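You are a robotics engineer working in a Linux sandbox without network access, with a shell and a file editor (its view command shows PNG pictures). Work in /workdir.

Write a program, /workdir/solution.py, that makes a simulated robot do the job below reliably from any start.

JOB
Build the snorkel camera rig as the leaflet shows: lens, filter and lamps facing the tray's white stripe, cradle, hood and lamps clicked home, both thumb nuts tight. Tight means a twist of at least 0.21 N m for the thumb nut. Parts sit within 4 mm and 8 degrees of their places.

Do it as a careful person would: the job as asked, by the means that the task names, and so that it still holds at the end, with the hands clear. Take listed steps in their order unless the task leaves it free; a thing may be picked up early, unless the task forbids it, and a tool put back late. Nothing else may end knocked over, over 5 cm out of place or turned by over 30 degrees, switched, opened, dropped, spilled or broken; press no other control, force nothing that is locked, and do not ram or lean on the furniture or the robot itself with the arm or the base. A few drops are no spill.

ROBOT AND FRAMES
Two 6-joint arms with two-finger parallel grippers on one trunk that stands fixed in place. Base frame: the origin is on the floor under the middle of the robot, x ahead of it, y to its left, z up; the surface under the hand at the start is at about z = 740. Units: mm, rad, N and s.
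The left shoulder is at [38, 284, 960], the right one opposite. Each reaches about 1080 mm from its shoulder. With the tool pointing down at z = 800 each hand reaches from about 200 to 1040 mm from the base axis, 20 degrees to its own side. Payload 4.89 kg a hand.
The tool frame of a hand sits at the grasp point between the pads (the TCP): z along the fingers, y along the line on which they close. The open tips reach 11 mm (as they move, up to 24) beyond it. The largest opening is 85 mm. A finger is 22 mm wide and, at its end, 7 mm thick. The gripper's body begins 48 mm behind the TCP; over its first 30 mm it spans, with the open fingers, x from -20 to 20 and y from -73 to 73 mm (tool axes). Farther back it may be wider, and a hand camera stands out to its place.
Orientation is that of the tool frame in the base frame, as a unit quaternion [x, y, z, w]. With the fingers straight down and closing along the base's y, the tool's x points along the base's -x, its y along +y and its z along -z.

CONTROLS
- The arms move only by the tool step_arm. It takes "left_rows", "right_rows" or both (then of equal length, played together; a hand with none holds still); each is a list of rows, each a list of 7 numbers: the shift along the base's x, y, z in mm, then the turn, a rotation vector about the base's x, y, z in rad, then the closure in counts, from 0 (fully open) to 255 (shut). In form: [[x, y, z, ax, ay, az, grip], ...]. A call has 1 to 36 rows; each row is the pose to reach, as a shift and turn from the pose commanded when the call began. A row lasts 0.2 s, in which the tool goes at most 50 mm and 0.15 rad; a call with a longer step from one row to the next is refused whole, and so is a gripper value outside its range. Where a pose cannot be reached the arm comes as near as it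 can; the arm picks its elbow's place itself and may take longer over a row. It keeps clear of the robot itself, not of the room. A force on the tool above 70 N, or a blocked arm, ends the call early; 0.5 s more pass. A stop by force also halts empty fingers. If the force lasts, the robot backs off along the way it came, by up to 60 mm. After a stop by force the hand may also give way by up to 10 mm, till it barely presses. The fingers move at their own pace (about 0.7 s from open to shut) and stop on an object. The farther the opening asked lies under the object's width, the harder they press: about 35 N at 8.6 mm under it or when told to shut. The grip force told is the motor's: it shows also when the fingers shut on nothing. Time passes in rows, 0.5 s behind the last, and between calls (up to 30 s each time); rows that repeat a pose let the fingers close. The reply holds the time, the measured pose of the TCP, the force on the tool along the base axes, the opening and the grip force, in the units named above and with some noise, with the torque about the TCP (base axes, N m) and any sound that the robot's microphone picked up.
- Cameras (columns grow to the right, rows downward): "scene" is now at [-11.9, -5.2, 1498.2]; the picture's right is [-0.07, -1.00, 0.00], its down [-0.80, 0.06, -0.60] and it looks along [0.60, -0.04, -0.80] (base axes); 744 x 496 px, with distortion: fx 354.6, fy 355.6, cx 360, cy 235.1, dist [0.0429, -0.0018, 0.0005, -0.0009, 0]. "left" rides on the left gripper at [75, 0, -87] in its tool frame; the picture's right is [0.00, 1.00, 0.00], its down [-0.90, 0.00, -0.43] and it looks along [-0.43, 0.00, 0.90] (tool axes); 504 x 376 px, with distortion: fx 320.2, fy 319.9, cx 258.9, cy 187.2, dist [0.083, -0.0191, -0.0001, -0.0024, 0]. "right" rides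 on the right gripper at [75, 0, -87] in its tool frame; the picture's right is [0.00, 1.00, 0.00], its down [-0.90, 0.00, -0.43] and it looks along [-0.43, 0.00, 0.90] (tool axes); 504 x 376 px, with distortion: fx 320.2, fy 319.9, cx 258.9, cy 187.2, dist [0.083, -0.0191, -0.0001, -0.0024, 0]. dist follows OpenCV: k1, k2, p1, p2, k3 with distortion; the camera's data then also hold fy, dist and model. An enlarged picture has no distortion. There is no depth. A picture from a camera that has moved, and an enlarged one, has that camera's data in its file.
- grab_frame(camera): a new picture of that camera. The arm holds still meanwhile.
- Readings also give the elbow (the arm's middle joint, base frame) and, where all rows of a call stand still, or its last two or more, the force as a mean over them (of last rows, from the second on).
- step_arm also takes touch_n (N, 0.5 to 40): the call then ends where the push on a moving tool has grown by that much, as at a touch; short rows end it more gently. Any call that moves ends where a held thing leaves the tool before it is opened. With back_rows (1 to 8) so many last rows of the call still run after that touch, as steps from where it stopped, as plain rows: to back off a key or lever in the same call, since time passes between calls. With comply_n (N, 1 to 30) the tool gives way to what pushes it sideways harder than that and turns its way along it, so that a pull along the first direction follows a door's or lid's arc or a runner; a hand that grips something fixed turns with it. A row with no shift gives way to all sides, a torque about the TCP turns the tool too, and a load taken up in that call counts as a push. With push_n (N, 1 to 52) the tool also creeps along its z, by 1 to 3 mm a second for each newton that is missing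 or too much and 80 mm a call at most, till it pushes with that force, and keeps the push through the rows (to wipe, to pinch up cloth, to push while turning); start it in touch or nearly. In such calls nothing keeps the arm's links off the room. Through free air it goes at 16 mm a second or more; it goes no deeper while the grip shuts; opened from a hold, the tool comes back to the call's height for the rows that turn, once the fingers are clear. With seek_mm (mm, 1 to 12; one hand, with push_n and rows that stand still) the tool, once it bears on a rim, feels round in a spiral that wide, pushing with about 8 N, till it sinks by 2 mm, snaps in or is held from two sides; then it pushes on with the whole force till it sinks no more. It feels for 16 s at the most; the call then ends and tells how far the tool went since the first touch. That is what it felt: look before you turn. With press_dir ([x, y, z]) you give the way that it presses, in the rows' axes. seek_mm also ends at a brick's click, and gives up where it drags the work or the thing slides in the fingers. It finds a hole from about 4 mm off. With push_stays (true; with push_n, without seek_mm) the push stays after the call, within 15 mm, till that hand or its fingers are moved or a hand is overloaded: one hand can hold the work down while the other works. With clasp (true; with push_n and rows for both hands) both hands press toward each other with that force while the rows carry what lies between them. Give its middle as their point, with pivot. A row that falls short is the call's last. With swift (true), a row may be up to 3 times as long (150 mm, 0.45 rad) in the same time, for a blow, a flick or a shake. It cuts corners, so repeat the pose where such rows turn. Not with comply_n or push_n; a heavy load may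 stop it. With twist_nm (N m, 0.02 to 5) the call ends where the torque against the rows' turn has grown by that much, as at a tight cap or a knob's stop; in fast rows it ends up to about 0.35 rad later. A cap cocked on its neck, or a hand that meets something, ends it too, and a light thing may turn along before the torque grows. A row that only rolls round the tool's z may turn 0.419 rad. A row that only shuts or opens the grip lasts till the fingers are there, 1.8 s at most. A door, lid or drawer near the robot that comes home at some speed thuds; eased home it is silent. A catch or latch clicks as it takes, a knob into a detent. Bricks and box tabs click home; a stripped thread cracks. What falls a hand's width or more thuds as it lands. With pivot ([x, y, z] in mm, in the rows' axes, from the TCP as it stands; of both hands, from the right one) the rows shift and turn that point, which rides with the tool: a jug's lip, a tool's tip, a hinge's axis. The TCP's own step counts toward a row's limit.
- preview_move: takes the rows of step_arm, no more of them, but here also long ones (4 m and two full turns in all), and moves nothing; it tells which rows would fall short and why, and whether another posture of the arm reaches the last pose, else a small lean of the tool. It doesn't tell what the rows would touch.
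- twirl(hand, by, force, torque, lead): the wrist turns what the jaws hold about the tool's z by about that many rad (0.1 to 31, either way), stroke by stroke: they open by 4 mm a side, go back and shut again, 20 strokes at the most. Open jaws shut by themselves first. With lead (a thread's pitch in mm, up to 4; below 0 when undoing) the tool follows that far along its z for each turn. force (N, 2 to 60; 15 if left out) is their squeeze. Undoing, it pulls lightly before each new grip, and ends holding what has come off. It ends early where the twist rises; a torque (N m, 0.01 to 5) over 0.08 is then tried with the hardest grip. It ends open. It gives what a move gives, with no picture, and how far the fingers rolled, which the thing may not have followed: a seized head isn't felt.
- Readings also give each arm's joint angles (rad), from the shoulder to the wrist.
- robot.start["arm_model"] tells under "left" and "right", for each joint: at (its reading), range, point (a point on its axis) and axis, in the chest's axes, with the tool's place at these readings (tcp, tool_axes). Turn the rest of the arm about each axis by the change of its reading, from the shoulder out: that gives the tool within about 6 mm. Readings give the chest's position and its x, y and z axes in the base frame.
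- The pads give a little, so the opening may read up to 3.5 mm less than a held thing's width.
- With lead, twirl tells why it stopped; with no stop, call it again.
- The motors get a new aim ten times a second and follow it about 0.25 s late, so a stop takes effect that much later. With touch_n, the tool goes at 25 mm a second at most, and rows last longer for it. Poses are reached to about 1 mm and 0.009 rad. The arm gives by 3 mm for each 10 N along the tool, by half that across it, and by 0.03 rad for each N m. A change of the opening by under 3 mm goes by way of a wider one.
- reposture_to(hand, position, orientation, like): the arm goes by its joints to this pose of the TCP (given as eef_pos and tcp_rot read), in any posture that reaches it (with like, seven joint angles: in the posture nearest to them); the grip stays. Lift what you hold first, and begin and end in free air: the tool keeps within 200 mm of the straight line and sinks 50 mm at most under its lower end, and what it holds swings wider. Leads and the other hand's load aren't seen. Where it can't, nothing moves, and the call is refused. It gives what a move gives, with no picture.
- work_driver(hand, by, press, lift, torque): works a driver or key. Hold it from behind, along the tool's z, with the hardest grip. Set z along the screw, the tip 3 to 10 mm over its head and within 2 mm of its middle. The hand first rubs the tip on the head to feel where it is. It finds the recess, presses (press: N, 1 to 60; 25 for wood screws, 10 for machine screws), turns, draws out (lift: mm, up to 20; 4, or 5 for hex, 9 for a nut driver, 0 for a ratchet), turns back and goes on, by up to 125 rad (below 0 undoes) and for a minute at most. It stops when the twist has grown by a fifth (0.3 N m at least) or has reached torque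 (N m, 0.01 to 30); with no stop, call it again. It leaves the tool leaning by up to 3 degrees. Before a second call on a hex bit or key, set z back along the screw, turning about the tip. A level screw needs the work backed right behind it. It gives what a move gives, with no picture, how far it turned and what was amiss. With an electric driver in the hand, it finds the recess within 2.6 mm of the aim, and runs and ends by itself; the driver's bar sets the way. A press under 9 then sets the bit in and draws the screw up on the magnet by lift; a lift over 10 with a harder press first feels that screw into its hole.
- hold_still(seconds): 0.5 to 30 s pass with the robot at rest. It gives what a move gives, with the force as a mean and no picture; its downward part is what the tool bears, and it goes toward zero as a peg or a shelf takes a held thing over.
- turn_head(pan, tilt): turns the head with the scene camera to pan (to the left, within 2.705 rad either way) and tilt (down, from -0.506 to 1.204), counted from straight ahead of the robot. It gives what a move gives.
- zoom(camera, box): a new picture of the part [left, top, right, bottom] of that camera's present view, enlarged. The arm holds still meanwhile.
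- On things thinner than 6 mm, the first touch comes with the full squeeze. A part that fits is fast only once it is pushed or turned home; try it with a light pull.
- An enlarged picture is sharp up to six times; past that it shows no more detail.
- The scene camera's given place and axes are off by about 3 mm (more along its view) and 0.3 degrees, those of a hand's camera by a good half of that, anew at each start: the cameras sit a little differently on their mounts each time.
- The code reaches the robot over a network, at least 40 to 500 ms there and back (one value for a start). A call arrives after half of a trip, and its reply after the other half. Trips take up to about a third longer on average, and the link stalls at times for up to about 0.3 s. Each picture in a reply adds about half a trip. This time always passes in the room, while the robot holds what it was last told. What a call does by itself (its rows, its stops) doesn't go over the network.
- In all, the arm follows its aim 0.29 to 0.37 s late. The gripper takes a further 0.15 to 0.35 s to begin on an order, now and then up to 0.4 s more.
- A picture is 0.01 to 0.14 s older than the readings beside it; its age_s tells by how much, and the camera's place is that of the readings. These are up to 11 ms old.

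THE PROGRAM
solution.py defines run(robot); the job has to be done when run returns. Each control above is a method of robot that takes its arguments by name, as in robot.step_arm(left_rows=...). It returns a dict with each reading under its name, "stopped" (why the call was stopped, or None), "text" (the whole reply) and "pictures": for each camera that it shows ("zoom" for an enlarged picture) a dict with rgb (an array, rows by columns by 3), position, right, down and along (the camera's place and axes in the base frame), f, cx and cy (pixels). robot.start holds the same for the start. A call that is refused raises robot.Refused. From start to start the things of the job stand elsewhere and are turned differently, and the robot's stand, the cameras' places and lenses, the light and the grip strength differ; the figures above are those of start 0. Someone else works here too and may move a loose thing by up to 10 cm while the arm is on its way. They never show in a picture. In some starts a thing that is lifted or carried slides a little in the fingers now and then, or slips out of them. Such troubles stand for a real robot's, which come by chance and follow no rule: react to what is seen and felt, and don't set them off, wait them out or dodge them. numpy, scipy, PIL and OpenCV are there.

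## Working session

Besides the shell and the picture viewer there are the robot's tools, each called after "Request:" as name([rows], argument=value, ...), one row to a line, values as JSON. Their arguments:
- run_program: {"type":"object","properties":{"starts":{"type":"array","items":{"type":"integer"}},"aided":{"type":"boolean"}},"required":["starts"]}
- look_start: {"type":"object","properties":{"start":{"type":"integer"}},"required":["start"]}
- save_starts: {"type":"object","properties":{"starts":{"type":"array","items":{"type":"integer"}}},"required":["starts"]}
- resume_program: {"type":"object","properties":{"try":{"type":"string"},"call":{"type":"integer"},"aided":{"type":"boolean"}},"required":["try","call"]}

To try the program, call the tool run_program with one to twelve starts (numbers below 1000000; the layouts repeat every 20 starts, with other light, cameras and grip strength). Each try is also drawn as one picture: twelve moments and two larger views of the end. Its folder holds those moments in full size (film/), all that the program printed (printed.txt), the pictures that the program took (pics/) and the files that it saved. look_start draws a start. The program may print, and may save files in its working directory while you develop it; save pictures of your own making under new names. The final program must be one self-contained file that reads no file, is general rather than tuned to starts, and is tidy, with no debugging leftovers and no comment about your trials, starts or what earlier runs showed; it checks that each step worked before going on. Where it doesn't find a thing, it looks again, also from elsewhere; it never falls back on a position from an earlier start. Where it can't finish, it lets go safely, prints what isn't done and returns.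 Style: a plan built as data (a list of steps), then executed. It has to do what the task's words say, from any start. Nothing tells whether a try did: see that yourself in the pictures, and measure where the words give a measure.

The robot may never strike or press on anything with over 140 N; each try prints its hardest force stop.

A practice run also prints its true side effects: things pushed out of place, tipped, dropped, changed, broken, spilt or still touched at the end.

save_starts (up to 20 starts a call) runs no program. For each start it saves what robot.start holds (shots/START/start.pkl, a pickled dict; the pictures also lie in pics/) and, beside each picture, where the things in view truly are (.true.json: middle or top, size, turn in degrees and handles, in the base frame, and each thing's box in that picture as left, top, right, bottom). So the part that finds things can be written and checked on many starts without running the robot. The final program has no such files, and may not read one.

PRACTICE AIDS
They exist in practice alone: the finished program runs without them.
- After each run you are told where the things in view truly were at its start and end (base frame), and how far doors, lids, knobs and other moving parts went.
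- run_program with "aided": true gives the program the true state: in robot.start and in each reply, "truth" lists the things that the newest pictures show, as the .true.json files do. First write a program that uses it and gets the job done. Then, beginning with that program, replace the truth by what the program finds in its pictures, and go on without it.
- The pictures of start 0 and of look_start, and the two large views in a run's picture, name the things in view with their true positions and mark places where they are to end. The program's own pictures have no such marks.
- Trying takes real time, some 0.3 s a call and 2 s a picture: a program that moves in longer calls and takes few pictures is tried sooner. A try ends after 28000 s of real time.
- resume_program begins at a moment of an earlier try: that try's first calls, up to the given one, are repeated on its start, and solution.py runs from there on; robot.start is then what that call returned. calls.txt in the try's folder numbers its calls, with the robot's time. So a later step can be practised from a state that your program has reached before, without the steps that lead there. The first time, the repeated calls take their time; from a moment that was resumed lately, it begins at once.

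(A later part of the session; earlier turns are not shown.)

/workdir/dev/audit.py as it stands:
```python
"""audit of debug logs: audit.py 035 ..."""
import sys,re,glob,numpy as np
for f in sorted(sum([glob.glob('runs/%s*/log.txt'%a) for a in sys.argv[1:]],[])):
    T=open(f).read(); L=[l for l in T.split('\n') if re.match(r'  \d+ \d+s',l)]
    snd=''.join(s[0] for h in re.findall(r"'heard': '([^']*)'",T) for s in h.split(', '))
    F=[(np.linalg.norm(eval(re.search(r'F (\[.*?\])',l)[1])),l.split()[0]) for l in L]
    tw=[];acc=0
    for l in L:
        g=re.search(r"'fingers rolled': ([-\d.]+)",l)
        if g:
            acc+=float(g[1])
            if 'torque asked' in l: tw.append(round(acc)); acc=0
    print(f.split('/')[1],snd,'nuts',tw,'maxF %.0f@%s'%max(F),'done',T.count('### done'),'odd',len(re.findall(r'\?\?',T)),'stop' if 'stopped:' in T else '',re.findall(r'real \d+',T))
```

Request:
run_program(starts=[161,162,163,165,172,173,174,175,177,178,179,189], aided=true)

```text
start 161: the program ran to its end; ended at 1307 s after 463 calls; force stops 0; side effects: none; picture: runs/044_start161/film.png
truly, at the start (base frame, mm): camera tray middle [698.0, 128.0, 822.0], turned 80.0 degrees; snorkel camera middle [839.0, 426.0, 761.0], turned -147.0 degrees; anti-fog insert middle [739.0, 445.0, 766.0], turned -101.0 degrees; dive filter middle [701.0, 452.0, 775.0], turned -101.0 degrees; bridge bar middle [811.0, 53.0, 745.0], turned -94.0 degrees; trim weight middle [575.0, 120.0, 746.0], turned 105.0 degrees; hand grip middle [677.0, -182.0, 776.0], turned -162.0 degrees; foam float middle [478.0, 92.0, 754.0], turned -55.0 degrees; trim weight middle [739.0, -232.0, 746.0], turned -22.0 degrees; hand grip middle [877.0, -233.0, 776.0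], turned -36.0 degrees; foam float middle [594.0, -407.0, 754.0], turned 49.0 degrees; housing cradle middle [462.0, 232.0, 752.0], turned -143.0 degrees; housing hood middle [599.0, 461.0, 771.0], turned 87.0 degrees; thumb nut middle [631.0, -237.0, 747.0], turned 177.0 degrees; dive lamp middle [794.0, -359.0, 761.0], turned 113.0 degrees; thumb nut middle [709.0, -99.0, 747.0], turned -121.0 degrees
truly, at the end (base frame, mm): camera tray middle [698.0, 128.0, 822.0], turned 80.0 degrees; snorkel camera middle [695.0, 121.0, 785.0], turned 81.0 degrees; anti-fog insert middle [703.0, 160.0, 784.0], turned 80.0 degrees; dive filter middle [722.0, 117.0, 799.0], turned 79.0 degrees; bridge bar middle [697.0, 127.0, 843.0], turned 80.0 degrees; trim weight middle [718.0, 245.0, 760.0], turned 170.0 degrees; hand grip middle [718.0, 245.0, 802.0], turned -146.0 degrees; foam float middle [718.0, 245.0, 862.0], turned 54.0 degrees; trim weight middle [677.0, 11.0, 760.0], turned -77.0 degrees; hand grip middle [677.0, 12.0, 802.0], turned -16.0 degrees; foam float middle [677.0, 12.0, 862.0], turned 144.0 degrees; housing cradle middle [698.0, 128.0, 766.0], turned 81.0 degrees; housing hood middle [701.0, 128.0, 795.0], turned 81.0 degrees; thumb nut middle [677.0, 12.0, 883.0], turned 170.0 degrees; dive lamp middle [679.0, 12.0, 917.0], turned 81.0 degrees; thumb nut middle [718.0, 244.0, 883.0], turned -126.0 degrees
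cradle: the cradle has moved

start 162: the program ran to its end; ended at 1271 s after 462 calls; force stops 0; side effects: none; picture: runs/044_start162/film.png
truly, at the start (base frame, mm): camera tray middle [590.0, 135.0, 822.0], turned -99.0 degrees; snorkel camera middle [824.0, 305.0, 761.0], turned -80.0 degrees; anti-fog insert middle [787.0, 421.0, 766.0], turned -70.0 degrees; dive filter middle [751.0, 408.0, 775.0], turned -70.0 degrees; bridge bar middle [709.0, 147.0, 745.0], turned 82.0 degrees; trim weight middle [568.0, -153.0, 746.0], turned -103.0 degrees; hand grip middle [476.0, 60.0, 776.0], turned 12.0 degrees; foam float middle [633.0, -297.0, 754.0], turned 142.0 degrees; trim weight middle [506.0, -76.0, 746.0], turned -75.0 degrees; hand grip middle [575.0, -59.0, 776.0], turned -76.0 degrees; foam float middle [734.0, -85.0, 754.0], turned 67.0 degrees; housing cradle middle [591.0, 415.0, 752.0], turned -130.0 degrees; housing hood middle [404.0, 363.0, 771.0], turned 32.0 degrees; thumb nut middle [528.0, -304.0, 747.0], turned 160.0 degrees; dive lamp middle [835.0, -261.0, 761.0], turned 74.0 degrees; thumb nut middle [391.0, -135.0, 747.0], turned 100.0 degrees
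truly, at the end (base frame, mm): camera tray middle [589.0, 135.0, 822.0], turned -99.0 degrees; snorkel camera middle [591.0, 141.0, 785.0], turned -99.0 degrees; anti-fog insert middle [585.0, 103.0, 784.0], turned -99.0 degrees; dive filter middle [565.0, 146.0, 799.0], turned -99.0 degrees; bridge bar middle [590.0, 134.0, 843.0], turned 81.0 degrees; trim weight middle [570.0, 19.0, 760.0], turned -127.0 degrees; hand grip middle [570.0, 19.0, 802.0], turned -26.0 degrees; foam float middle [571.0, 18.0, 862.0], turned -137.0 degrees; trim weight middle [608.0, 251.0, 760.0], turned -56.0 degrees; hand grip middle [608.0, 252.0, 802.0], turned -55.0 degrees; foam float middle [609.0, 251.0, 862.0], turned 162.0 degrees; housing cradle middle [589.0, 135.0, 766.0], turned -99.0 degrees; housing hood middle [586.0, 135.0, 795.0], turned -99.0 degrees; thumb nut middle [570.0, 18.0, 883.0], turned -177.0 degrees; dive lamp middle [568.0, 19.0, 917.0], turned -99.0 degrees; thumb nut middle [608.0, 251.0, 883.0], turned 109.0 degrees

start 163: the program ran to its end; ended at 1311 s after 460 calls; force stops 0; side effects: none; picture: runs/044_start163/film.png
truly, at the start (base frame, mm): camera tray middle [651.0, -140.0, 822.0], turned 10.0 degrees; snorkel camera middle [705.0, 13.0, 761.0], turned -88.0 degrees; anti-fog insert middle [738.0, 220.0, 766.0], turned -67.0 degrees; dive filter middle [703.0, 205.0, 775.0], turned -67.0 degrees; bridge bar middle [430.0, 24.0, 745.0], turned -96.0 degrees; trim weight middle [653.0, -341.0, 746.0], turned -87.0 degrees; hand grip middle [587.0, -317.0, 776.0], turned -112.0 degrees; foam float middle [811.0, -364.0, 754.0], turned 137.0 degrees; trim weight middle [727.0, -410.0, 746.0], turned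 172.0 degrees; hand grip middle [837.0, -440.0, 776.0], turned 103.0 degrees; foam float middle [777.0, 8.0, 754.0], turned 170.0 degrees; housing cradle middle [531.0, -10.0, 752.0], turned -154.0 degrees; housing hood middle [453.0, 347.0, 771.0], turned 169.0 degrees; thumb nut middle [685.0, -261.0, 747.0], turned 34.0 degrees; dive lamp middle [594.0, -414.0, 761.0], turned 97.0 degrees; thumb nut middle [417.0, -341.0, 747.0], turned 5.0 degrees
truly, at the end (base frame, mm): camera tray middle [651.0, -140.0, 822.0], turned 10.0 degrees; snorkel camera middle [645.0, -141.0, 785.0], turned 10.0 degrees; anti-fog insert middle [682.0, -134.0, 784.0], turned 10.0 degrees; dive filter middle [649.0, -167.0, 799.0], turned 10.0 degrees; bridge bar middle [652.0, -141.0, 843.0], turned -170.0 degrees; trim weight middle [767.0, -119.0, 760.0], turned -131.0 degrees; hand grip middle [535.0, -161.0, 802.0], turned -117.0 degrees; foam float middle [767.0, -120.0, 862.0], turned 150.0 degrees; trim weight middle [534.0, -161.0, 760.0], turned 137.0 degrees; hand grip middle [767.0, -120.0, 802.0], turned 160.0 degrees; foam float middle [535.0, -162.0, 862.0], turned -177.0 degrees; housing cradle middle [651.0, -140.0, 766.0], turned 10.0 degrees; housing hood middle [651.0, -144.0, 795.0], turned 10.0 degrees; thumb nut middle [767.0, -119.0, 883.0], turned 25.0 degrees; dive lamp middle [767.0, -121.0, 917.0], turned 10.0 degrees; thumb nut middle [535.0, -161.0, 883.0], turned 6.0 degrees

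start 165: the program ran to its end; ended at 1346 s after 531 calls; force stops 0; side effects: none; picture: runs/044_start165/film.png
truly, at the start (base frame, mm): camera tray middle [589.0, -29.0, 822.0], turned 165.0 degrees; snorkel camera middle [836.0, 156.0, 761.0], turned 130.0 degrees; anti-fog insert middle [742.0, 268.0, 766.0], turned -120.0 degrees; dive filter middle [709.0, 287.0, 775.0], turned -120.0 degrees; bridge bar middle [800.0, -98.0, 745.0], turned 93.0 degrees; trim weight middle [705.0, -546.0, 746.0], turned 7.0 degrees; hand grip middle [773.0, -498.0, 776.0], turned -30.0 degrees; foam float middle [892.0, -270.0, 754.0], turned -169.0 degrees; trim weight middle [910.0, -402.0, 746.0], turned 129.0 degrees; hand grip middle [657.0, -158.0, 776.0], turned -7.0 degrees; foam float middle [790.0, -313.0, 754.0], turned 119.0 degrees; housing cradle middle [552.0, 142.0, 752.0], turned 134.0 degrees; housing hood middle [597.0, 389.0, 771.0], turned -42.0 degrees; thumb nut middle [727.0, -211.0, 747.0], turned 70.0 degrees; dive lamp middle [571.0, -236.0, 761.0], turned 120.0 degrees; thumb nut middle [660.0, -289.0, 747.0], turned 93.0 degrees
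truly, at the end (base frame, mm): camera tray middle [588.0, -30.0, 822.0], turned 165.0 degrees; snorkel camera middle [593.0, -32.0, 785.0], turned 165.0 degrees; anti-fog insert middle [557.0, -22.0, 784.0], turned 165.0 degrees; dive filter middle [600.0, -6.0, 799.0], turned 164.0 degrees; bridge bar middle [587.0, -30.0, 843.0], turned -16.0 degrees; trim weight middle [474.0, 1.0, 760.0], turned 80.0 degrees; hand grip middle [473.0, 1.0, 802.0], turned 63.0 degrees; foam float middle [474.0, 1.0, 862.0], turned 120.0 degrees; trim weight middle [701.0, -61.0, 760.0], turned -142.0 degrees; hand grip middle [701.0, -62.0, 802.0], turned -5.0 degrees; foam float middle [701.0, -61.0, 862.0], turned 102.0 degrees; housing cradle middle [588.0, -30.0, 766.0], turned 164.0 degrees; housing hood middle [589.0, -26.0, 795.0], turned 164.0 degrees; thumb nut middle [474.0, 1.0, 883.0], turned 70.0 degrees; dive lamp middle [702.0, -60.0, 917.0], turned 165.0 degrees; thumb nut middle [702.0, -61.0, 883.0], turned 84.0 degrees
hood: the hood doesn't show in the left hand
hood: the hood has moved
hood: the hood is no longer in the right hand
bar: the bar is no longer in the right hand

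start 172: the program ran to its end; ended at 1220 s after 469 calls; force stops 0; side effects: none; picture: runs/044_start172/film.png
truly, at the start (base frame, mm): camera tray middle [505.0, -2.0, 822.0], turned 6.0 degrees; snorkel camera middle [695.0, -66.0, 761.0], turned 87.0 degrees; anti-fog insert middle [673.0, 132.0, 766.0], turned -90.0 degrees; dive filter middle [634.0, 132.0, 775.0], turned -90.0 degrees; bridge bar middle [753.0, 2.0, 745.0], turned 92.0 degrees; trim weight middle [464.0, -402.0, 746.0], turned -12.0 degrees; hand grip middle [476.0, -171.0, 776.0], turned 22.0 degrees; foam float middle [595.0, -185.0, 754.0], turned 4.0 degrees; trim weight middle [688.0, -148.0, 746.0], turned 23.0 degrees; hand grip middle [699.0, -567.0, 776.0], turned 122.0 degrees; foam float middle [730.0, -234.0, 754.0], turned 160.0 degrees; housing cradle middle [455.0, 141.0, 752.0], turned 67.0 degrees; housing hood middle [646.0, 325.0, 771.0], turned 118.0 degrees; thumb nut middle [387.0, -458.0, 747.0], turned 139.0 degrees; dive lamp middle [617.0, -400.0, 761.0], turned -174.0 degrees; thumb nut middle [696.0, -423.0, 747.0], turned 101.0 degrees
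truly, at the end (base frame, mm): camera tray middle [505.0, -1.0, 822.0], turned 6.0 degrees; snorkel camera middle [499.0, -1.0, 785.0], turned 6.0 degrees; anti-fog insert middle [537.0, 2.0, 784.0], turned 6.0 degrees; dive filter middle [502.0, -28.0, 799.0], turned 6.0 degrees; bridge bar middle [505.0, -1.0, 843.0], turned 6.0 degrees; trim weight middle [622.0, 10.0, 760.0], turned -34.0 degrees; hand grip middle [387.0, -14.0, 802.0], turned -48.0 degrees; foam float middle [387.0, -13.0, 862.0], turned -4.0 degrees; trim weight middle [387.0, -13.0, 760.0], turned 147.0 degrees; hand grip middle [623.0, 10.0, 802.0], turned -177.0 degrees; foam float middle [622.0, 10.0, 862.0], turned 38.0 degrees; housing cradle middle [505.0, -1.0, 766.0], turned 6.0 degrees; housing hood middle [505.0, -5.0, 795.0], turned 6.0 degrees; thumb nut middle [387.0, -13.0, 883.0], turned 175.0 degrees; dive lamp middle [387.0, -15.0, 917.0], turned 6.0 degrees; thumb nut middle [622.0, 10.0, 883.0], turned 109.0 degrees
float: the float is no longer in the right hand

start 173: the program ran to its end; ended at 1188 s after 460 calls; force stops 0; side effects: none; picture: runs/044_start173/film.png
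truly, at the start (base frame, mm): camera tray middle [669.0, 10.0, 822.0], turned -90.0 degrees; snorkel camera middle [449.0, 235.0, 761.0], turned 152.0 degrees; anti-fog insert middle [818.0, 282.0, 766.0], turned -101.0 degrees; dive filter middle [781.0, 289.0, 775.0], turned -101.0 degrees; bridge bar middle [819.0, 41.0, 745.0], turned 92.0 degrees; trim weight middle [440.0, -154.0, 746.0], turned 19.0 degrees; hand grip middle [649.0, -202.0, 776.0], turned 154.0 degrees; foam float middle [730.0, -204.0, 754.0], turned 142.0 degrees; trim weight middle [826.0, -238.0, 746.0], turned -35.0 degrees; hand grip middle [702.0, -393.0, 776.0], turned -141.0 degrees; foam float middle [529.0, -30.0, 754.0], turned -177.0 degrees; housing cradle middle [809.0, 407.0, 752.0], turned 170.0 degrees; housing hood middle [606.0, 242.0, 771.0], turned -151.0 degrees; thumb nut middle [816.0, -152.0, 747.0], turned 46.0 degrees; dive lamp middle [965.0, -327.0, 761.0], turned 68.0 degrees; thumb nut middle [529.0, -247.0, 747.0], turned 67.0 degrees
truly, at the end (base frame, mm): camera tray middle [668.0, 10.0, 822.0], turned -90.0 degrees; snorkel camera middle [668.0, 17.0, 785.0], turned -90.0 degrees; anti-fog insert middle [668.0, -21.0, 784.0], turned -90.0 degrees; dive filter middle [642.0, 16.0, 799.0], turned -89.0 degrees; bridge bar middle [668.0, 11.0, 843.0], turned 90.0 degrees; trim weight middle [668.0, 129.0, 760.0], turned 80.0 degrees; hand grip middle [668.0, -107.0, 802.0], turned 173.0 degrees; foam float middle [669.0, -108.0, 862.0], turned -128.0 degrees; trim weight middle [668.0, -107.0, 760.0], turned -34.0 degrees; hand grip middle [668.0, 128.0, 802.0], turned -97.0 degrees; foam float middle [669.0, 129.0, 862.0], turned 124.0 degrees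; housing cradle middle [668.0, 10.0, 766.0], turned -90.0 degrees; housing hood middle [665.0, 10.0, 795.0], turned -90.0 degrees; thumb nut middle [668.0, -108.0, 883.0], turned 22.0 degrees; dive lamp middle [666.0, -108.0, 917.0], turned -90.0 degrees; thumb nut middle [668.0, 128.0, 883.0], turned 70.0 degrees

start 174: the program ran to its end; ended at 1270 s after 449 calls; force stops 0; side effects: none; picture: runs/044_start174/film.png
truly, at the start (base frame, mm): camera tray middle [619.0, 60.0, 822.0], turned -90.0 degrees; snorkel camera middle [671.0, 280.0, 761.0], turned -86.0 degrees; anti-fog insert middle [698.0, 406.0, 766.0], turned -114.0 degrees; dive filter middle [663.0, 421.0, 775.0], turned -114.0 degrees; bridge bar middle [718.0, 69.0, 745.0], turned -98.0 degrees; trim weight middle [826.0, -197.0, 746.0], turned -48.0 degrees; hand grip middle [642.0, -435.0, 776.0], turned 151.0 degrees; foam float middle [457.0, -107.0, 754.0], turned 78.0 degrees; trim weight middle [357.0, -130.0, 746.0], turned 179.0 degrees; hand grip middle [711.0, -126.0, 776.0], turned -1.0 degrees; foam float middle [697.0, -283.0, 754.0], turned 91.0 degrees; housing cradle middle [497.0, 263.0, 752.0], turned 3.0 degrees; housing hood middle [358.0, 298.0, 771.0], turned 115.0 degrees; thumb nut middle [702.0, -199.0, 747.0], turned -52.0 degrees; dive lamp middle [777.0, -330.0, 761.0], turned -87.0 degrees; thumb nut middle [834.0, -293.0, 747.0], turned -100.0 degrees
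truly, at the end (base frame, mm): camera tray middle [619.0, 61.0, 822.0], turned -90.0 degrees; snorkel camera middle [619.0, 68.0, 785.0], turned -90.0 degrees; anti-fog insert middle [619.0, 28.0, 784.0], turned -90.0 degrees; dive filter middle [593.0, 68.0, 799.0], turned -90.0 degrees; bridge bar middle [620.0, 61.0, 843.0], turned -90.0 degrees; trim weight middle [618.0, -57.0, 760.0], turned -32.0 degrees; hand grip middle [619.0, 179.0, 802.0], turned -150.0 degrees; foam float middle [619.0, 179.0, 862.0], turned 33.0 degrees; trim weight middle [619.0, 179.0, 760.0], turned -91.0 degrees; hand grip middle [618.0, -57.0, 802.0], turned -31.0 degrees; foam float middle [619.0, -57.0, 862.0], turned 179.0 degrees; housing cradle middle [619.0, 61.0, 766.0], turned -90.0 degrees; housing hood middle [615.0, 61.0, 795.0], turned -90.0 degrees; thumb nut middle [619.0, 179.0, 883.0], turned -43.0 degrees; dive lamp middle [617.0, -57.0, 917.0], turned -91.0 degrees; thumb nut middle [619.0, -57.0, 883.0], turned -136.0 degrees

start 175: the program ran to its end; ended at 1358 s after 471 calls; force stops 0; side effects: none; picture: runs/044_start175/film.png
truly, at the start (base frame, mm): camera tray middle [430.0, 2.0, 822.0], turned 159.0 degrees; snorkel camera middle [545.0, 469.0, 761.0], turned -67.0 degrees; anti-fog insert middle [760.0, 420.0, 766.0], turned -52.0 degrees; dive filter middle [730.0, 397.0, 775.0], turned -52.0 degrees; bridge bar middle [669.0, 109.0, 745.0], turned 112.0 degrees; trim weight middle [477.0, -245.0, 746.0], turned 102.0 degrees; hand grip middle [617.0, -87.0, 776.0], turned -73.0 degrees; foam float middle [692.0, -105.0, 754.0], turned 26.0 degrees; trim weight middle [652.0, -287.0, 746.0], turned -25.0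 degrees; hand grip middle [692.0, -186.0, 776.0], turned 134.0 degrees; foam float middle [648.0, -430.0, 754.0], turned -97.0 degrees; housing cradle middle [426.0, 267.0, 752.0], turned -62.0 degrees; housing hood middle [424.0, 498.0, 771.0], turned 173.0 degrees; thumb nut middle [513.0, -343.0, 747.0], turned -67.0 degrees; dive lamp middle [777.0, -206.0, 761.0], turned -25.0 degrees; thumb nut middle [798.0, -314.0, 747.0], turned -120.0 degrees
truly, at the end (base frame, mm): camera tray middle [429.0, 3.0, 822.0], turned 159.0 degrees; snorkel camera middle [435.0, 1.0, 785.0], turned 160.0 degrees; anti-fog insert middle [398.0, 16.0, 784.0], turned 159.0 degrees; dive filter middle [445.0, 25.0, 799.0], turned 158.0 degrees; bridge bar middle [429.0, 3.0, 843.0], turned 159.0 degrees; trim weight middle [319.0, 46.0, 760.0], turned 68.0 degrees; hand grip middle [318.0, 45.0, 802.0], turned -6.0 degrees; foam float middle [319.0, 45.0, 862.0], turned -9.0 degrees; trim weight middle [539.0, -39.0, 760.0], turned 53.0 degrees; hand grip middle [539.0, -40.0, 802.0], turned 143.0 degrees; foam float middle [539.0, -39.0, 862.0], turned -102.0 degrees; housing cradle middle [429.0, 3.0, 766.0], turned 159.0 degrees; housing hood middle [430.0, 7.0, 795.0], turned 159.0 degrees; thumb nut middle [539.0, -39.0, 883.0], turned -76.0 degrees; dive lamp middle [319.0, 47.0, 917.0], turned 159.0 degrees; thumb nut middle [319.0, 45.0, 883.0], turned -93.0 degrees
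nut: the nut is no longer in the right hand

start 177: the program ran to its end; ended at 1150 s after 434 calls; force stops 0; side effects: none; picture: runs/044_start177/film.png
truly, at the start (base frame, mm): camera tray middle [625.0, 79.0, 822.0], turned 82.0 degrees; snorkel camera middle [758.0, 139.0, 761.0], turned -98.0 degrees; anti-fog insert middle [829.0, 427.0, 766.0], turned -61.0 degrees; dive filter middle [795.0, 408.0, 775.0], turned -61.0 degrees; bridge bar middle [877.0, 96.0, 745.0], turned -78.0 degrees; trim weight middle [602.0, -387.0, 746.0], turned 144.0 degrees; hand grip middle [773.0, -18.0, 776.0], turned -45.0 degrees; foam float middle [783.0, -317.0, 754.0], turned 89.0 degrees; trim weight middle [608.0, -267.0, 746.0], turned 100.0 degrees; hand grip middle [909.0, -219.0, 776.0], turned -14.0 degrees; foam float middle [834.0, -126.0, 754.0], turned 120.0 degrees; housing cradle middle [506.0, 324.0, 752.0], turned -98.0 degrees; housing hood middle [686.0, 296.0, 771.0], turned 106.0 degrees; thumb nut middle [757.0, -182.0, 747.0], turned -25.0 degrees; dive lamp middle [703.0, -331.0, 761.0], turned -132.0 degrees; thumb nut middle [771.0, -469.0, 747.0], turned 92.0 degrees
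truly, at the end (base frame, mm): camera tray middle [625.0, 79.0, 822.0], turned 82.0 degrees; snorkel camera middle [623.0, 73.0, 785.0], turned 82.0 degrees; anti-fog insert middle [629.0, 111.0, 784.0], turned 82.0 degrees; dive filter middle [649.0, 68.0, 799.0], turned 82.0 degrees; bridge bar middle [624.0, 79.0, 843.0], turned -98.0 degrees; trim weight middle [607.0, -37.0, 760.0], turned -137.0 degrees; hand grip middle [607.0, -38.0, 802.0], turned -39.0 degrees; foam float middle [608.0, -37.0, 862.0], turned 169.0 degrees; trim weight middle [642.0, 196.0, 760.0], turned 138.0 degrees; hand grip middle [642.0, 196.0, 802.0], turned 13.0 degrees; foam float middle [642.0, 196.0, 862.0], turned -173.0 degrees; housing cradle middle [625.0, 79.0, 766.0], turned 82.0 degrees; housing hood middle [629.0, 79.0, 795.0], turned 82.0 degrees; thumb nut middle [608.0, -37.0, 883.0], turned -45.0 degrees; dive lamp middle [610.0, -38.0, 917.0], turned 82.0 degrees; thumb nut middle [642.0, 196.0, 883.0], turned 119.0 degrees

start 178: the program ran to its end; ended at 1296 s after 437 calls; force stops 0; side effects: none; picture: runs/044_start178/film.png
truly, at the start (base frame, mm): camera tray middle [487.0, 15.0, 822.0], turned 145.0 degrees; snorkel camera middle [746.0, 249.0, 761.0], turned 97.0 degrees; anti-fog insert middle [608.0, 292.0, 766.0], turned -78.0 degrees; dive filter middle [571.0, 284.0, 775.0], turned -78.0 degrees; bridge bar middle [682.0, 69.0, 745.0], turned 94.0 degrees; trim weight middle [688.0, -387.0, 746.0], turned -122.0 degrees; hand grip middle [808.0, -335.0, 776.0], turned -137.0 degrees; foam float middle [634.0, -194.0, 754.0], turned 148.0 degrees; trim weight middle [463.0, -386.0, 746.0], turned -70.0 degrees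; hand grip middle [697.0, -309.0, 776.0], turned 113.0 degrees; foam float middle [472.0, -261.0, 754.0], turned -38.0 degrees; housing cradle middle [853.0, 266.0, 752.0], turned -76.0 degrees; housing hood middle [592.0, 422.0, 771.0], turned 88.0 degrees; thumb nut middle [628.0, -274.0, 747.0], turned 92.0 degrees; dive lamp middle [622.0, -511.0, 761.0], turned 108.0 degrees; thumb nut middle [530.0, -156.0, 747.0], turned 24.0 degrees
truly, at the end (base frame, mm): camera tray middle [486.0, 15.0, 822.0], turned 145.0 degrees; snorkel camera middle [492.0, 10.0, 785.0], turned 145.0 degrees; anti-fog insert middle [460.0, 32.0, 784.0], turned 145.0 degrees; dive filter middle [507.0, 33.0, 799.0], turned 145.0 degrees; bridge bar middle [487.0, 15.0, 843.0], turned 145.0 degrees; trim weight middle [583.0, -53.0, 760.0], turned -111.0 degrees; hand grip middle [389.0, 83.0, 802.0], turned -21.0 degrees; foam float middle [583.0, -53.0, 862.0], turned 69.0 degrees; trim weight middle [389.0, 82.0, 760.0], turned -138.0 degrees; hand grip middle [583.0, -52.0, 802.0], turned 143.0 degrees; foam float middle [390.0, 82.0, 862.0], turned -28.0 degrees; housing cradle middle [486.0, 15.0, 766.0], turned 145.0 degrees; housing hood middle [489.0, 18.0, 795.0], turned 145.0 degrees; thumb nut middle [390.0, 82.0, 883.0], turned 108.0 degrees; dive lamp middle [391.0, 84.0, 917.0], turned 145.0 degrees; thumb nut middle [583.0, -53.0, 883.0], turned 8.0 degrees

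start 179: the program ran to its end; ended at 1334 s after 546 calls; force stops 0; side effects: none; picture: runs/044_start179/film.png
truly, at the start (base frame, mm): camera tray middle [669.0, 60.0, 822.0], turned -90.0 degrees; snorkel camera middle [820.0, 422.0, 761.0], turned -89.0 degrees; anti-fog insert middle [738.0, 329.0, 766.0], turned -119.0 degrees; dive filter middle [705.0, 348.0, 775.0], turned -119.0 degrees; bridge bar middle [811.0, 78.0, 745.0], turned -72.0 degrees; trim weight middle [470.0, -151.0, 746.0], turned 77.0 degrees; hand grip middle [482.0, 44.0, 776.0], turned -121.0 degrees; foam float middle [556.0, 64.0, 754.0], turned 116.0 degrees; trim weight middle [760.0, -416.0, 746.0], turned 38.0 degrees; hand grip middle [493.0, -276.0, 776.0], turned -107.0 degrees; foam float middle [836.0, -302.0, 754.0], turned 61.0 degrees; housing cradle middle [546.0, 183.0, 752.0], turned -58.0 degrees; housing hood middle [544.0, 420.0, 771.0], turned -48.0 degrees; thumb nut middle [732.0, -305.0, 747.0], turned -137.0 degrees; dive lamp middle [766.0, -139.0, 761.0], turned -165.0 degrees; thumb nut middle [541.0, -214.0, 747.0], turned -130.0 degrees
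truly, at the end (base frame, mm): camera tray middle [669.0, 60.0, 822.0], turned -90.0 degrees; snorkel camera middle [669.0, 66.0, 785.0], turned -90.0 degrees; anti-fog insert middle [669.0, 28.0, 784.0], turned -90.0 degrees; dive filter middle [642.0, 67.0, 799.0], turned -90.0 degrees; bridge bar middle [669.0, 60.0, 843.0], turned -90.0 degrees; trim weight middle [668.0, 178.0, 760.0], turned 130.0 degrees; hand grip middle [670.0, -58.0, 802.0], turned -166.0 degrees; foam float middle [669.0, 178.0, 862.0], turned 54.0 degrees; trim weight middle [670.0, -58.0, 760.0], turned 68.0 degrees; hand grip middle [669.0, 177.0, 802.0], turned -62.0 degrees; foam float middle [669.0, -58.0, 862.0], turned 152.0 degrees; housing cradle middle [669.0, 60.0, 766.0], turned -90.0 degrees; housing hood middle [665.0, 60.0, 795.0], turned -90.0 degrees; thumb nut middle [669.0, -58.0, 883.0], turned -145.0 degrees; dive lamp middle [667.0, -58.0, 917.0], turned -90.0 degrees; thumb nut middle [669.0, 178.0, 883.0], turned -125.0 degrees
hood: the hood is no longer in the left hand
float: the float is caught

start 189: the program ran to its end; ended at 1201 s after 438 calls; force stops 0; side effects: none; picture: runs/044_start189/film.png
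truly, at the start (base frame, mm): camera tray middle [487.0, 13.0, 822.0], turned 68.0 degrees; snorkel camera middle [685.0, 259.0, 761.0], turned 112.0 degrees; dive filter middle [735.0, 367.0, 775.0], turned -75.0 degrees; bridge bar middle [732.0, -16.0, 745.0], turned -89.0 degrees; trim weight middle [664.0, -54.0, 746.0], turned 107.0 degrees; hand grip middle [776.0, -208.0, 776.0], turned -162.0 degrees; foam float middle [646.0, 42.0, 754.0], turned -102.0 degrees; trim weight middle [541.0, -337.0, 746.0], turned 59.0 degrees; hand grip middle [726.0, -292.0, 776.0], turned -59.0 degrees; foam float middle [511.0, -208.0, 754.0], turned -14.0 degrees; housing cradle middle [644.0, 142.0, 752.0], turned 8.0 degrees; housing hood middle [428.0, 322.0, 771.0], turned 97.0 degrees; thumb nut middle [850.0, -352.0, 747.0], turned -72.0 degrees; dive lamp middle [640.0, -139.0, 761.0], turned 20.0 degrees; thumb nut middle [661.0, -454.0, 747.0], turned -75.0 degrees; dive lamp middle [667.0, 416.0, 761.0], turned 94.0 degrees
truly, at the end (base frame, mm): camera tray middle [485.0, 15.0, 822.0], turned 68.0 degrees; snorkel camera middle [482.0, 10.0, 785.0], turned 68.0 degrees; anti-fog insert middle [497.0, 46.0, 784.0], turned 68.0 degrees; dive filter middle [508.0, -1.0, 799.0], turned 68.0 degrees; bridge bar middle [485.0, 15.0, 843.0], turned -112.0 degrees; trim weight middle [529.0, 124.0, 760.0], turned 40.0 degrees; hand grip middle [442.0, -95.0, 802.0], turned -47.0 degrees; foam float middle [529.0, 124.0, 862.0], turned -65.0 degrees; trim weight middle [441.0, -95.0, 760.0], turned -175.0 degrees; hand grip middle [529.0, 124.0, 802.0], turned -22.0 degrees; foam float middle [441.0, -94.0, 862.0], turned 38.0 degrees; housing cradle middle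 [485.0, 15.0, 766.0], turned 68.0 degrees; housing hood middle [489.0, 14.0, 795.0], turned 69.0 degrees; thumb nut middle [529.0, 125.0, 883.0], turned -63.0 degrees; dive lamp middle [443.0, -95.0, 917.0], turned 68.0 degrees; thumb nut middle [441.0, -94.0, 883.0], turned -63.0 degrees
```

```bash
cd /workdir && export OMP_NUM_THREADS=1 OPENBLAS_NUM_THREADS=1 && python dev/audit.py 044 2>&1 | tail -40; cat dev/build.py; ls; wc -l src/*.py
```

```text
044_start161 ssss nuts [38, 38] maxF 11@433 done 11 odd 6  ['real 1335']
044_start162 ssss nuts [38, 38] maxF 9@419 done 11 odd 6  ['real 1206']
044_start163 ssss nuts [38, 39] maxF 9@455 done 11 odd 6  ['real 1305']
044_start165 ssss nuts [38, 39] maxF 9@198 done 11 odd 6  ['real 1316']
044_start172 sstss nuts [38, 38] maxF 7@120 done 11 odd 6  ['real 1263']
044_start173 ssss nuts [38, 38] maxF 8@455 done 11 odd 6  ['real 1231']
044_start174 ssss nuts [46, 38] maxF 11@44 done 11 odd 6  ['real 1277']
044_start175 ssss nuts [38, 39] maxF 8@118 done 11 odd 6  ['real 1271']
044_start177 ssss nuts [38, 38] maxF 8@275 done 11 odd 6  ['real 1179']
044_start178 ssss nuts [38, 38] maxF 10@409 done 11 odd 6  ['real 1229']
044_start179 ssss nuts [38, 38] maxF 9@541 done 11 odd 6  ['real 1300']
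044_start189 ssss nuts [38, 38] maxF 10@45 done 11 odd 174  ['real 1274']
import glob,sys
def source(upto='99'):
    return '\n\n'.join(open(f).read().strip('\n')+'\n' for f in sorted(glob.glob('/workdir/src/*.py')) if f.split('/')[-1][:2]<=upto)
def load(upto='99'):
    import types
    m=types.ModuleType('sol'); sys.modules['sol']=m
    open('/tmp/sol_%s.py'%upto,'w').write(source(upto))
    exec(compile(source(upto),'/tmp/sol_%s.py'%upto,'exec'),m.__dict__); return m
if __name__=='__main__':
    s=source()
    if len(sys.argv)>1: s+='\n\n'+open(sys.argv[1]).read()
    open('/workdir/solution.py','w').write(s); print(s.count('\n'),'lines')
dev
pics
runs
shots
solution.py
src
start0
   254 src/10_geometry.py
    68 src/20_parts.py
    38 src/21_gripper.py
    37 src/22_arm.py
   194 src/30_fit.py
   207 src/31_paint.py
   234 src/40_world.py
    94 src/41_grasps.py
   186 src/50_hand.py
   328 src/60_sight.py
   285 src/70_work.py
   208 src/75_build.py
    35 src/80_plan.py
  2168 total
```

```bash
cd /workdir && diff -r dev/src_042 src
```

```text
diff -r dev/src_042/31_paint.py src/31_paint.py
196c196
<         return (1 + score / area) * share if will_do(score, area, share) and can_lie(shape, T) else 0, T, area
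---
>         return (1 + score / (area + 1e-9)) * share if will_do(score, area, share) and can_lie(shape, T) else 0, T, area
diff -r dev/src_042/75_build.py src/75_build.py
32c32
<         return abs(hand.held.place[2, 3] - place[2, 3]) < 3.2
---
>         return abs(hand.held.place[2, 3] - place[2, 3]) < 4
100c100
<         for _ in range(3):
---
>         for attempt in range(3):
104a105,106
>             if seen is None and attempt:    # the held part hides the tray, which has only just been found anew
>                 seen = tray.place
diff -r dev/src_042/80_plan.py src/80_plan.py
15c15
<     Step("filter", ((RAIL_X, -26.4, 29),), (72.7, 66), "rest", holder="hood"),
---
>     Step("filter", ((RAIL_X, -26.4, 29.8),), (72.7, 66), "rest", holder="hood"),
```

```bash
cd /workdir && cat dev/audit.py; cat dev/lg.sh; cat dev/extra.py | head -80
```

```text
"""audit of debug logs: audit.py 035 ..."""
import sys,re,glob,numpy as np
for f in sorted(sum([glob.glob('runs/%s*/log.txt'%a) for a in sys.argv[1:]],[])):
    T=open(f).read(); L=[l for l in T.split('\n') if re.match(r'  \d+ \d+s',l)]
    snd=''.join(s[0] for h in re.findall(r"'heard': '([^']*)'",T) for s in h.split(', '))
    F=[(np.linalg.norm(eval(re.search(r'F (\[.*?\])',l)[1])),l.split()[0]) for l in L]
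    tw=[];acc=0
    for l in L:
        g=re.search(r"'fingers rolled': ([-\d.]+)",l)
        if g:
            acc+=float(g[1])
            if 'torque asked' in l: tw.append(round(acc)); acc=0
    print(f.split('/')[1],snd,'nuts',tw,'maxF %.0f@%s'%max(F),'done',T.count('### done'),'odd',len(re.findall(r'\?\?',T)),'stop' if 'stopped:' in T else '',re.findall(r'real \d+',T))
#!/bin/bash
# lg.sh RUN pattern before after
grep -B$3 -A$4 -- "$2" /workdir/runs/$1/log.txt | sed -E 's/ \[[0-9]+MB[^]]*\]//; s/ bias .*//; s/\.0([],])/\1/g; s/-0([],])/0\1/g; s/, /,/g; s/ +$//' | cut -c1-${5:-150}
import resource as _res, sys as _sys, pickle as _pickle, time as _time, traceback as _tb
_log = open('log.txt', 'w'); _B = []; _n = [0]; _print = print
def _say(*a): _print(*a, file=_log, flush=True)
def print(*a): _say('###', *a, *([_tb.format_exc()] if str(a[0]).startswith('stopped') else [])); _print(*a) if not str(a[0]).startswith('done') else None
def _r(v, n=1): return np.round(np.asarray(v, float), n).tolist()
_call = Link.call
def _call2(self, control, **k):
    r = _call(self, control, **k); _n[0] += 1
    if control in ('step_arm', 'twirl', 'hold_still'):
        s = k.get('hand') or ('left' if 'left_rows' in k else 'right'); h = [x for x in _B[0].hands if x.side == s][0]
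        o = {a: b for a, b in k.items() if not a.endswith('rows') and a not in ('press_dir', 'hand')}
        ex = {a: b for a, b in r.items() if a in ('heard', 'fingers rolled', 'strokes') or 'first touch' in a}
        t = _B[0].world.tray.place; part = ''
        known = ('clock', 'left', 'right', 'chest', 'head ', 'heard', 'stopped', 'the left tool went', 'the right tool went'); odd = [l for l in r['text'].split('\n') if l and not l.startswith(known)]
        if odd: _say('   ??', odd)
        if h.held and t is not None: part = '%s@%s' % (h.held.kind, _r((inverse(t) @ h.held.place)[:3, 3], 2))
        _say('  %d %.0fs %s n%d' % (_n[0], r['clock'], s[0], len(k.get(s + '_rows', []))), _r(r[s + '_eef_pos']), 'F', _r(r[s + '_ft_force'], 0), *(['Ty %.2f' % (r[s + '_ft_torque'] @ h.held.place[:3, 1])] if h.held and h.held.kind == 'bar' else []), 'w', r[s + '_gripper_width'], part, o or '', 'TOUCH' if 'as much as was asked' in (r['stopped'] or '') else (r['stopped'] or '')[:200], ex or '')
    return r
Link.call = _call2
_look = Hand.look; _why = ['']
def _look2(self, points=None):
    v = _look(self, points); W = self.world
    st = [(t.kind, t.place, getattr(t.carrier, 'kind', getattr(t.carrier, 'side', None))) for t in W.things]
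    _pickle.dump(dict(why=_why[0], side=self.side, rgb=v.rgb.astype(np.uint8), f=v.f, centre=v.centre, told=v.told, mount=self.mount, offset=self.offset, tool=self.place, width=self.width, things=st, level=W.level, outline=W.outline, truth=self.link.readings.get('truth')), open('v%04d.pkl' % _n[0], 'wb'))
    _say('  %d look %s bias' % (_n[0], _why[0]), _r(self.biases[-1])); return v
Hand.look = _look2
_settle = settle; _quiet = [0]
def settle(view, shape, T, sigma, spreads, about=None):
    P, f = _settle(view, shape, T, sigma, spreads, about)
    if not _quiet[0]:
        A = T if about is None else about
        _say('     settle', [k for k, s in SHAPES.items() if s is shape], 'd', _r(A[:3, :3].T @ (P - T)[:3, 3], 2), _r(A[:3, :3].T @ turn_between(T, P), 3), 'share %.2f' % f, 's', sigma[0])
    return P, f
def _true(kind):
    return [(_r(t['centre'], 0), t.get('yaw'), t.get('tilt')) for t in (_B[0].link.readings.get('truth') or []) if kind in str(t.get('name', ''))]
def _wrap(cls, name, quiet=0):
    f = getattr(cls, name)
    def g(self, *a, **k):
        d = [getattr(x, 'kind', getattr(x, 'side', '')) for x in a if isinstance(x, (Thing, Hand, Step))]
        _why[0] = name; _quiet[0] += quiet
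        if cls is not Colours: _say('>', name, *d, '[%dMB cpu %.0f]' % (_res.getrusage(0).ru_maxrss/1024, _time.process_time()), *['%s tilt %.0f effort %.1f w %.1f' % (x.hand.side, np.degrees(np.arcsin((x.place @ x.grasp.tool)[2, 0])), x.effort, x.grasp.width) for x in a if isinstance(x, Choice)])
        try: r = f(self, *a, **k)
        finally: _quiet[0] -= quiet
        if name == 'survey': _say('   ', [(t.kind, None if t.place is None else _r([*t.place[:3, 3], np.degrees(heading(t.place))], 0)) for t in self.world.things])
        if name == 'calibrate': _say('   ', [_r(h.offset, 2) + _r(h.mount[:3, 3], 2) + _r(turn_between(np.eye(4), h.mount), 4) for h in self.hands], _r(self.world.tray.place[:3, 3], 2))
        if name == 'inspect': _say('    round', _r(a[1], 0), r, *([] if not r else [_r(apply(a[0].place, a[0].shape.middle)), 'up', _r(a[0].place[2, :3], 2), 'x', _r(a[0].place[:3, 0], 2), 'UPSET' if a[0].upset else 'home']), _true(a[0].kind))
        if name in ('salvage', 'shove', 'resume', 'relay', 'tug'): _say('    ', name, r)
        if name == 'locate': _say('    at', _r([*a[1].place[:3, 3], np.degrees(heading(a[1].place))]))
        return r
    setattr(cls, name, g)
for _m in 'survey find_standing find_part locate study calibrate measure_tray aim is_seated measure_hold confirm'.split(): _wrap(Sight, _m)
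_wrap(Sight, 'inspect', 1)
for _m in 'pick relay set_down seat recover withdraw salvage shove resume put_away lift'.split(): _wrap(Builder, _m)
_wrap(Colours, 'judge', 1)
_wrap(Hand, 'tug'); _wrap(Hand, 'straighten')
_init = Builder.__init__
def _init2(self, robot): _init(self, robot); _B.append(self)
Builder.__init__ = _init2
_run = run
def run(robot):
    t = _time.time()
    try: _run(robot)
    except BaseException: _say(_tb.format_exc()); raise
    finally: _say('real %.0f s' % (_time.time() - t))
```

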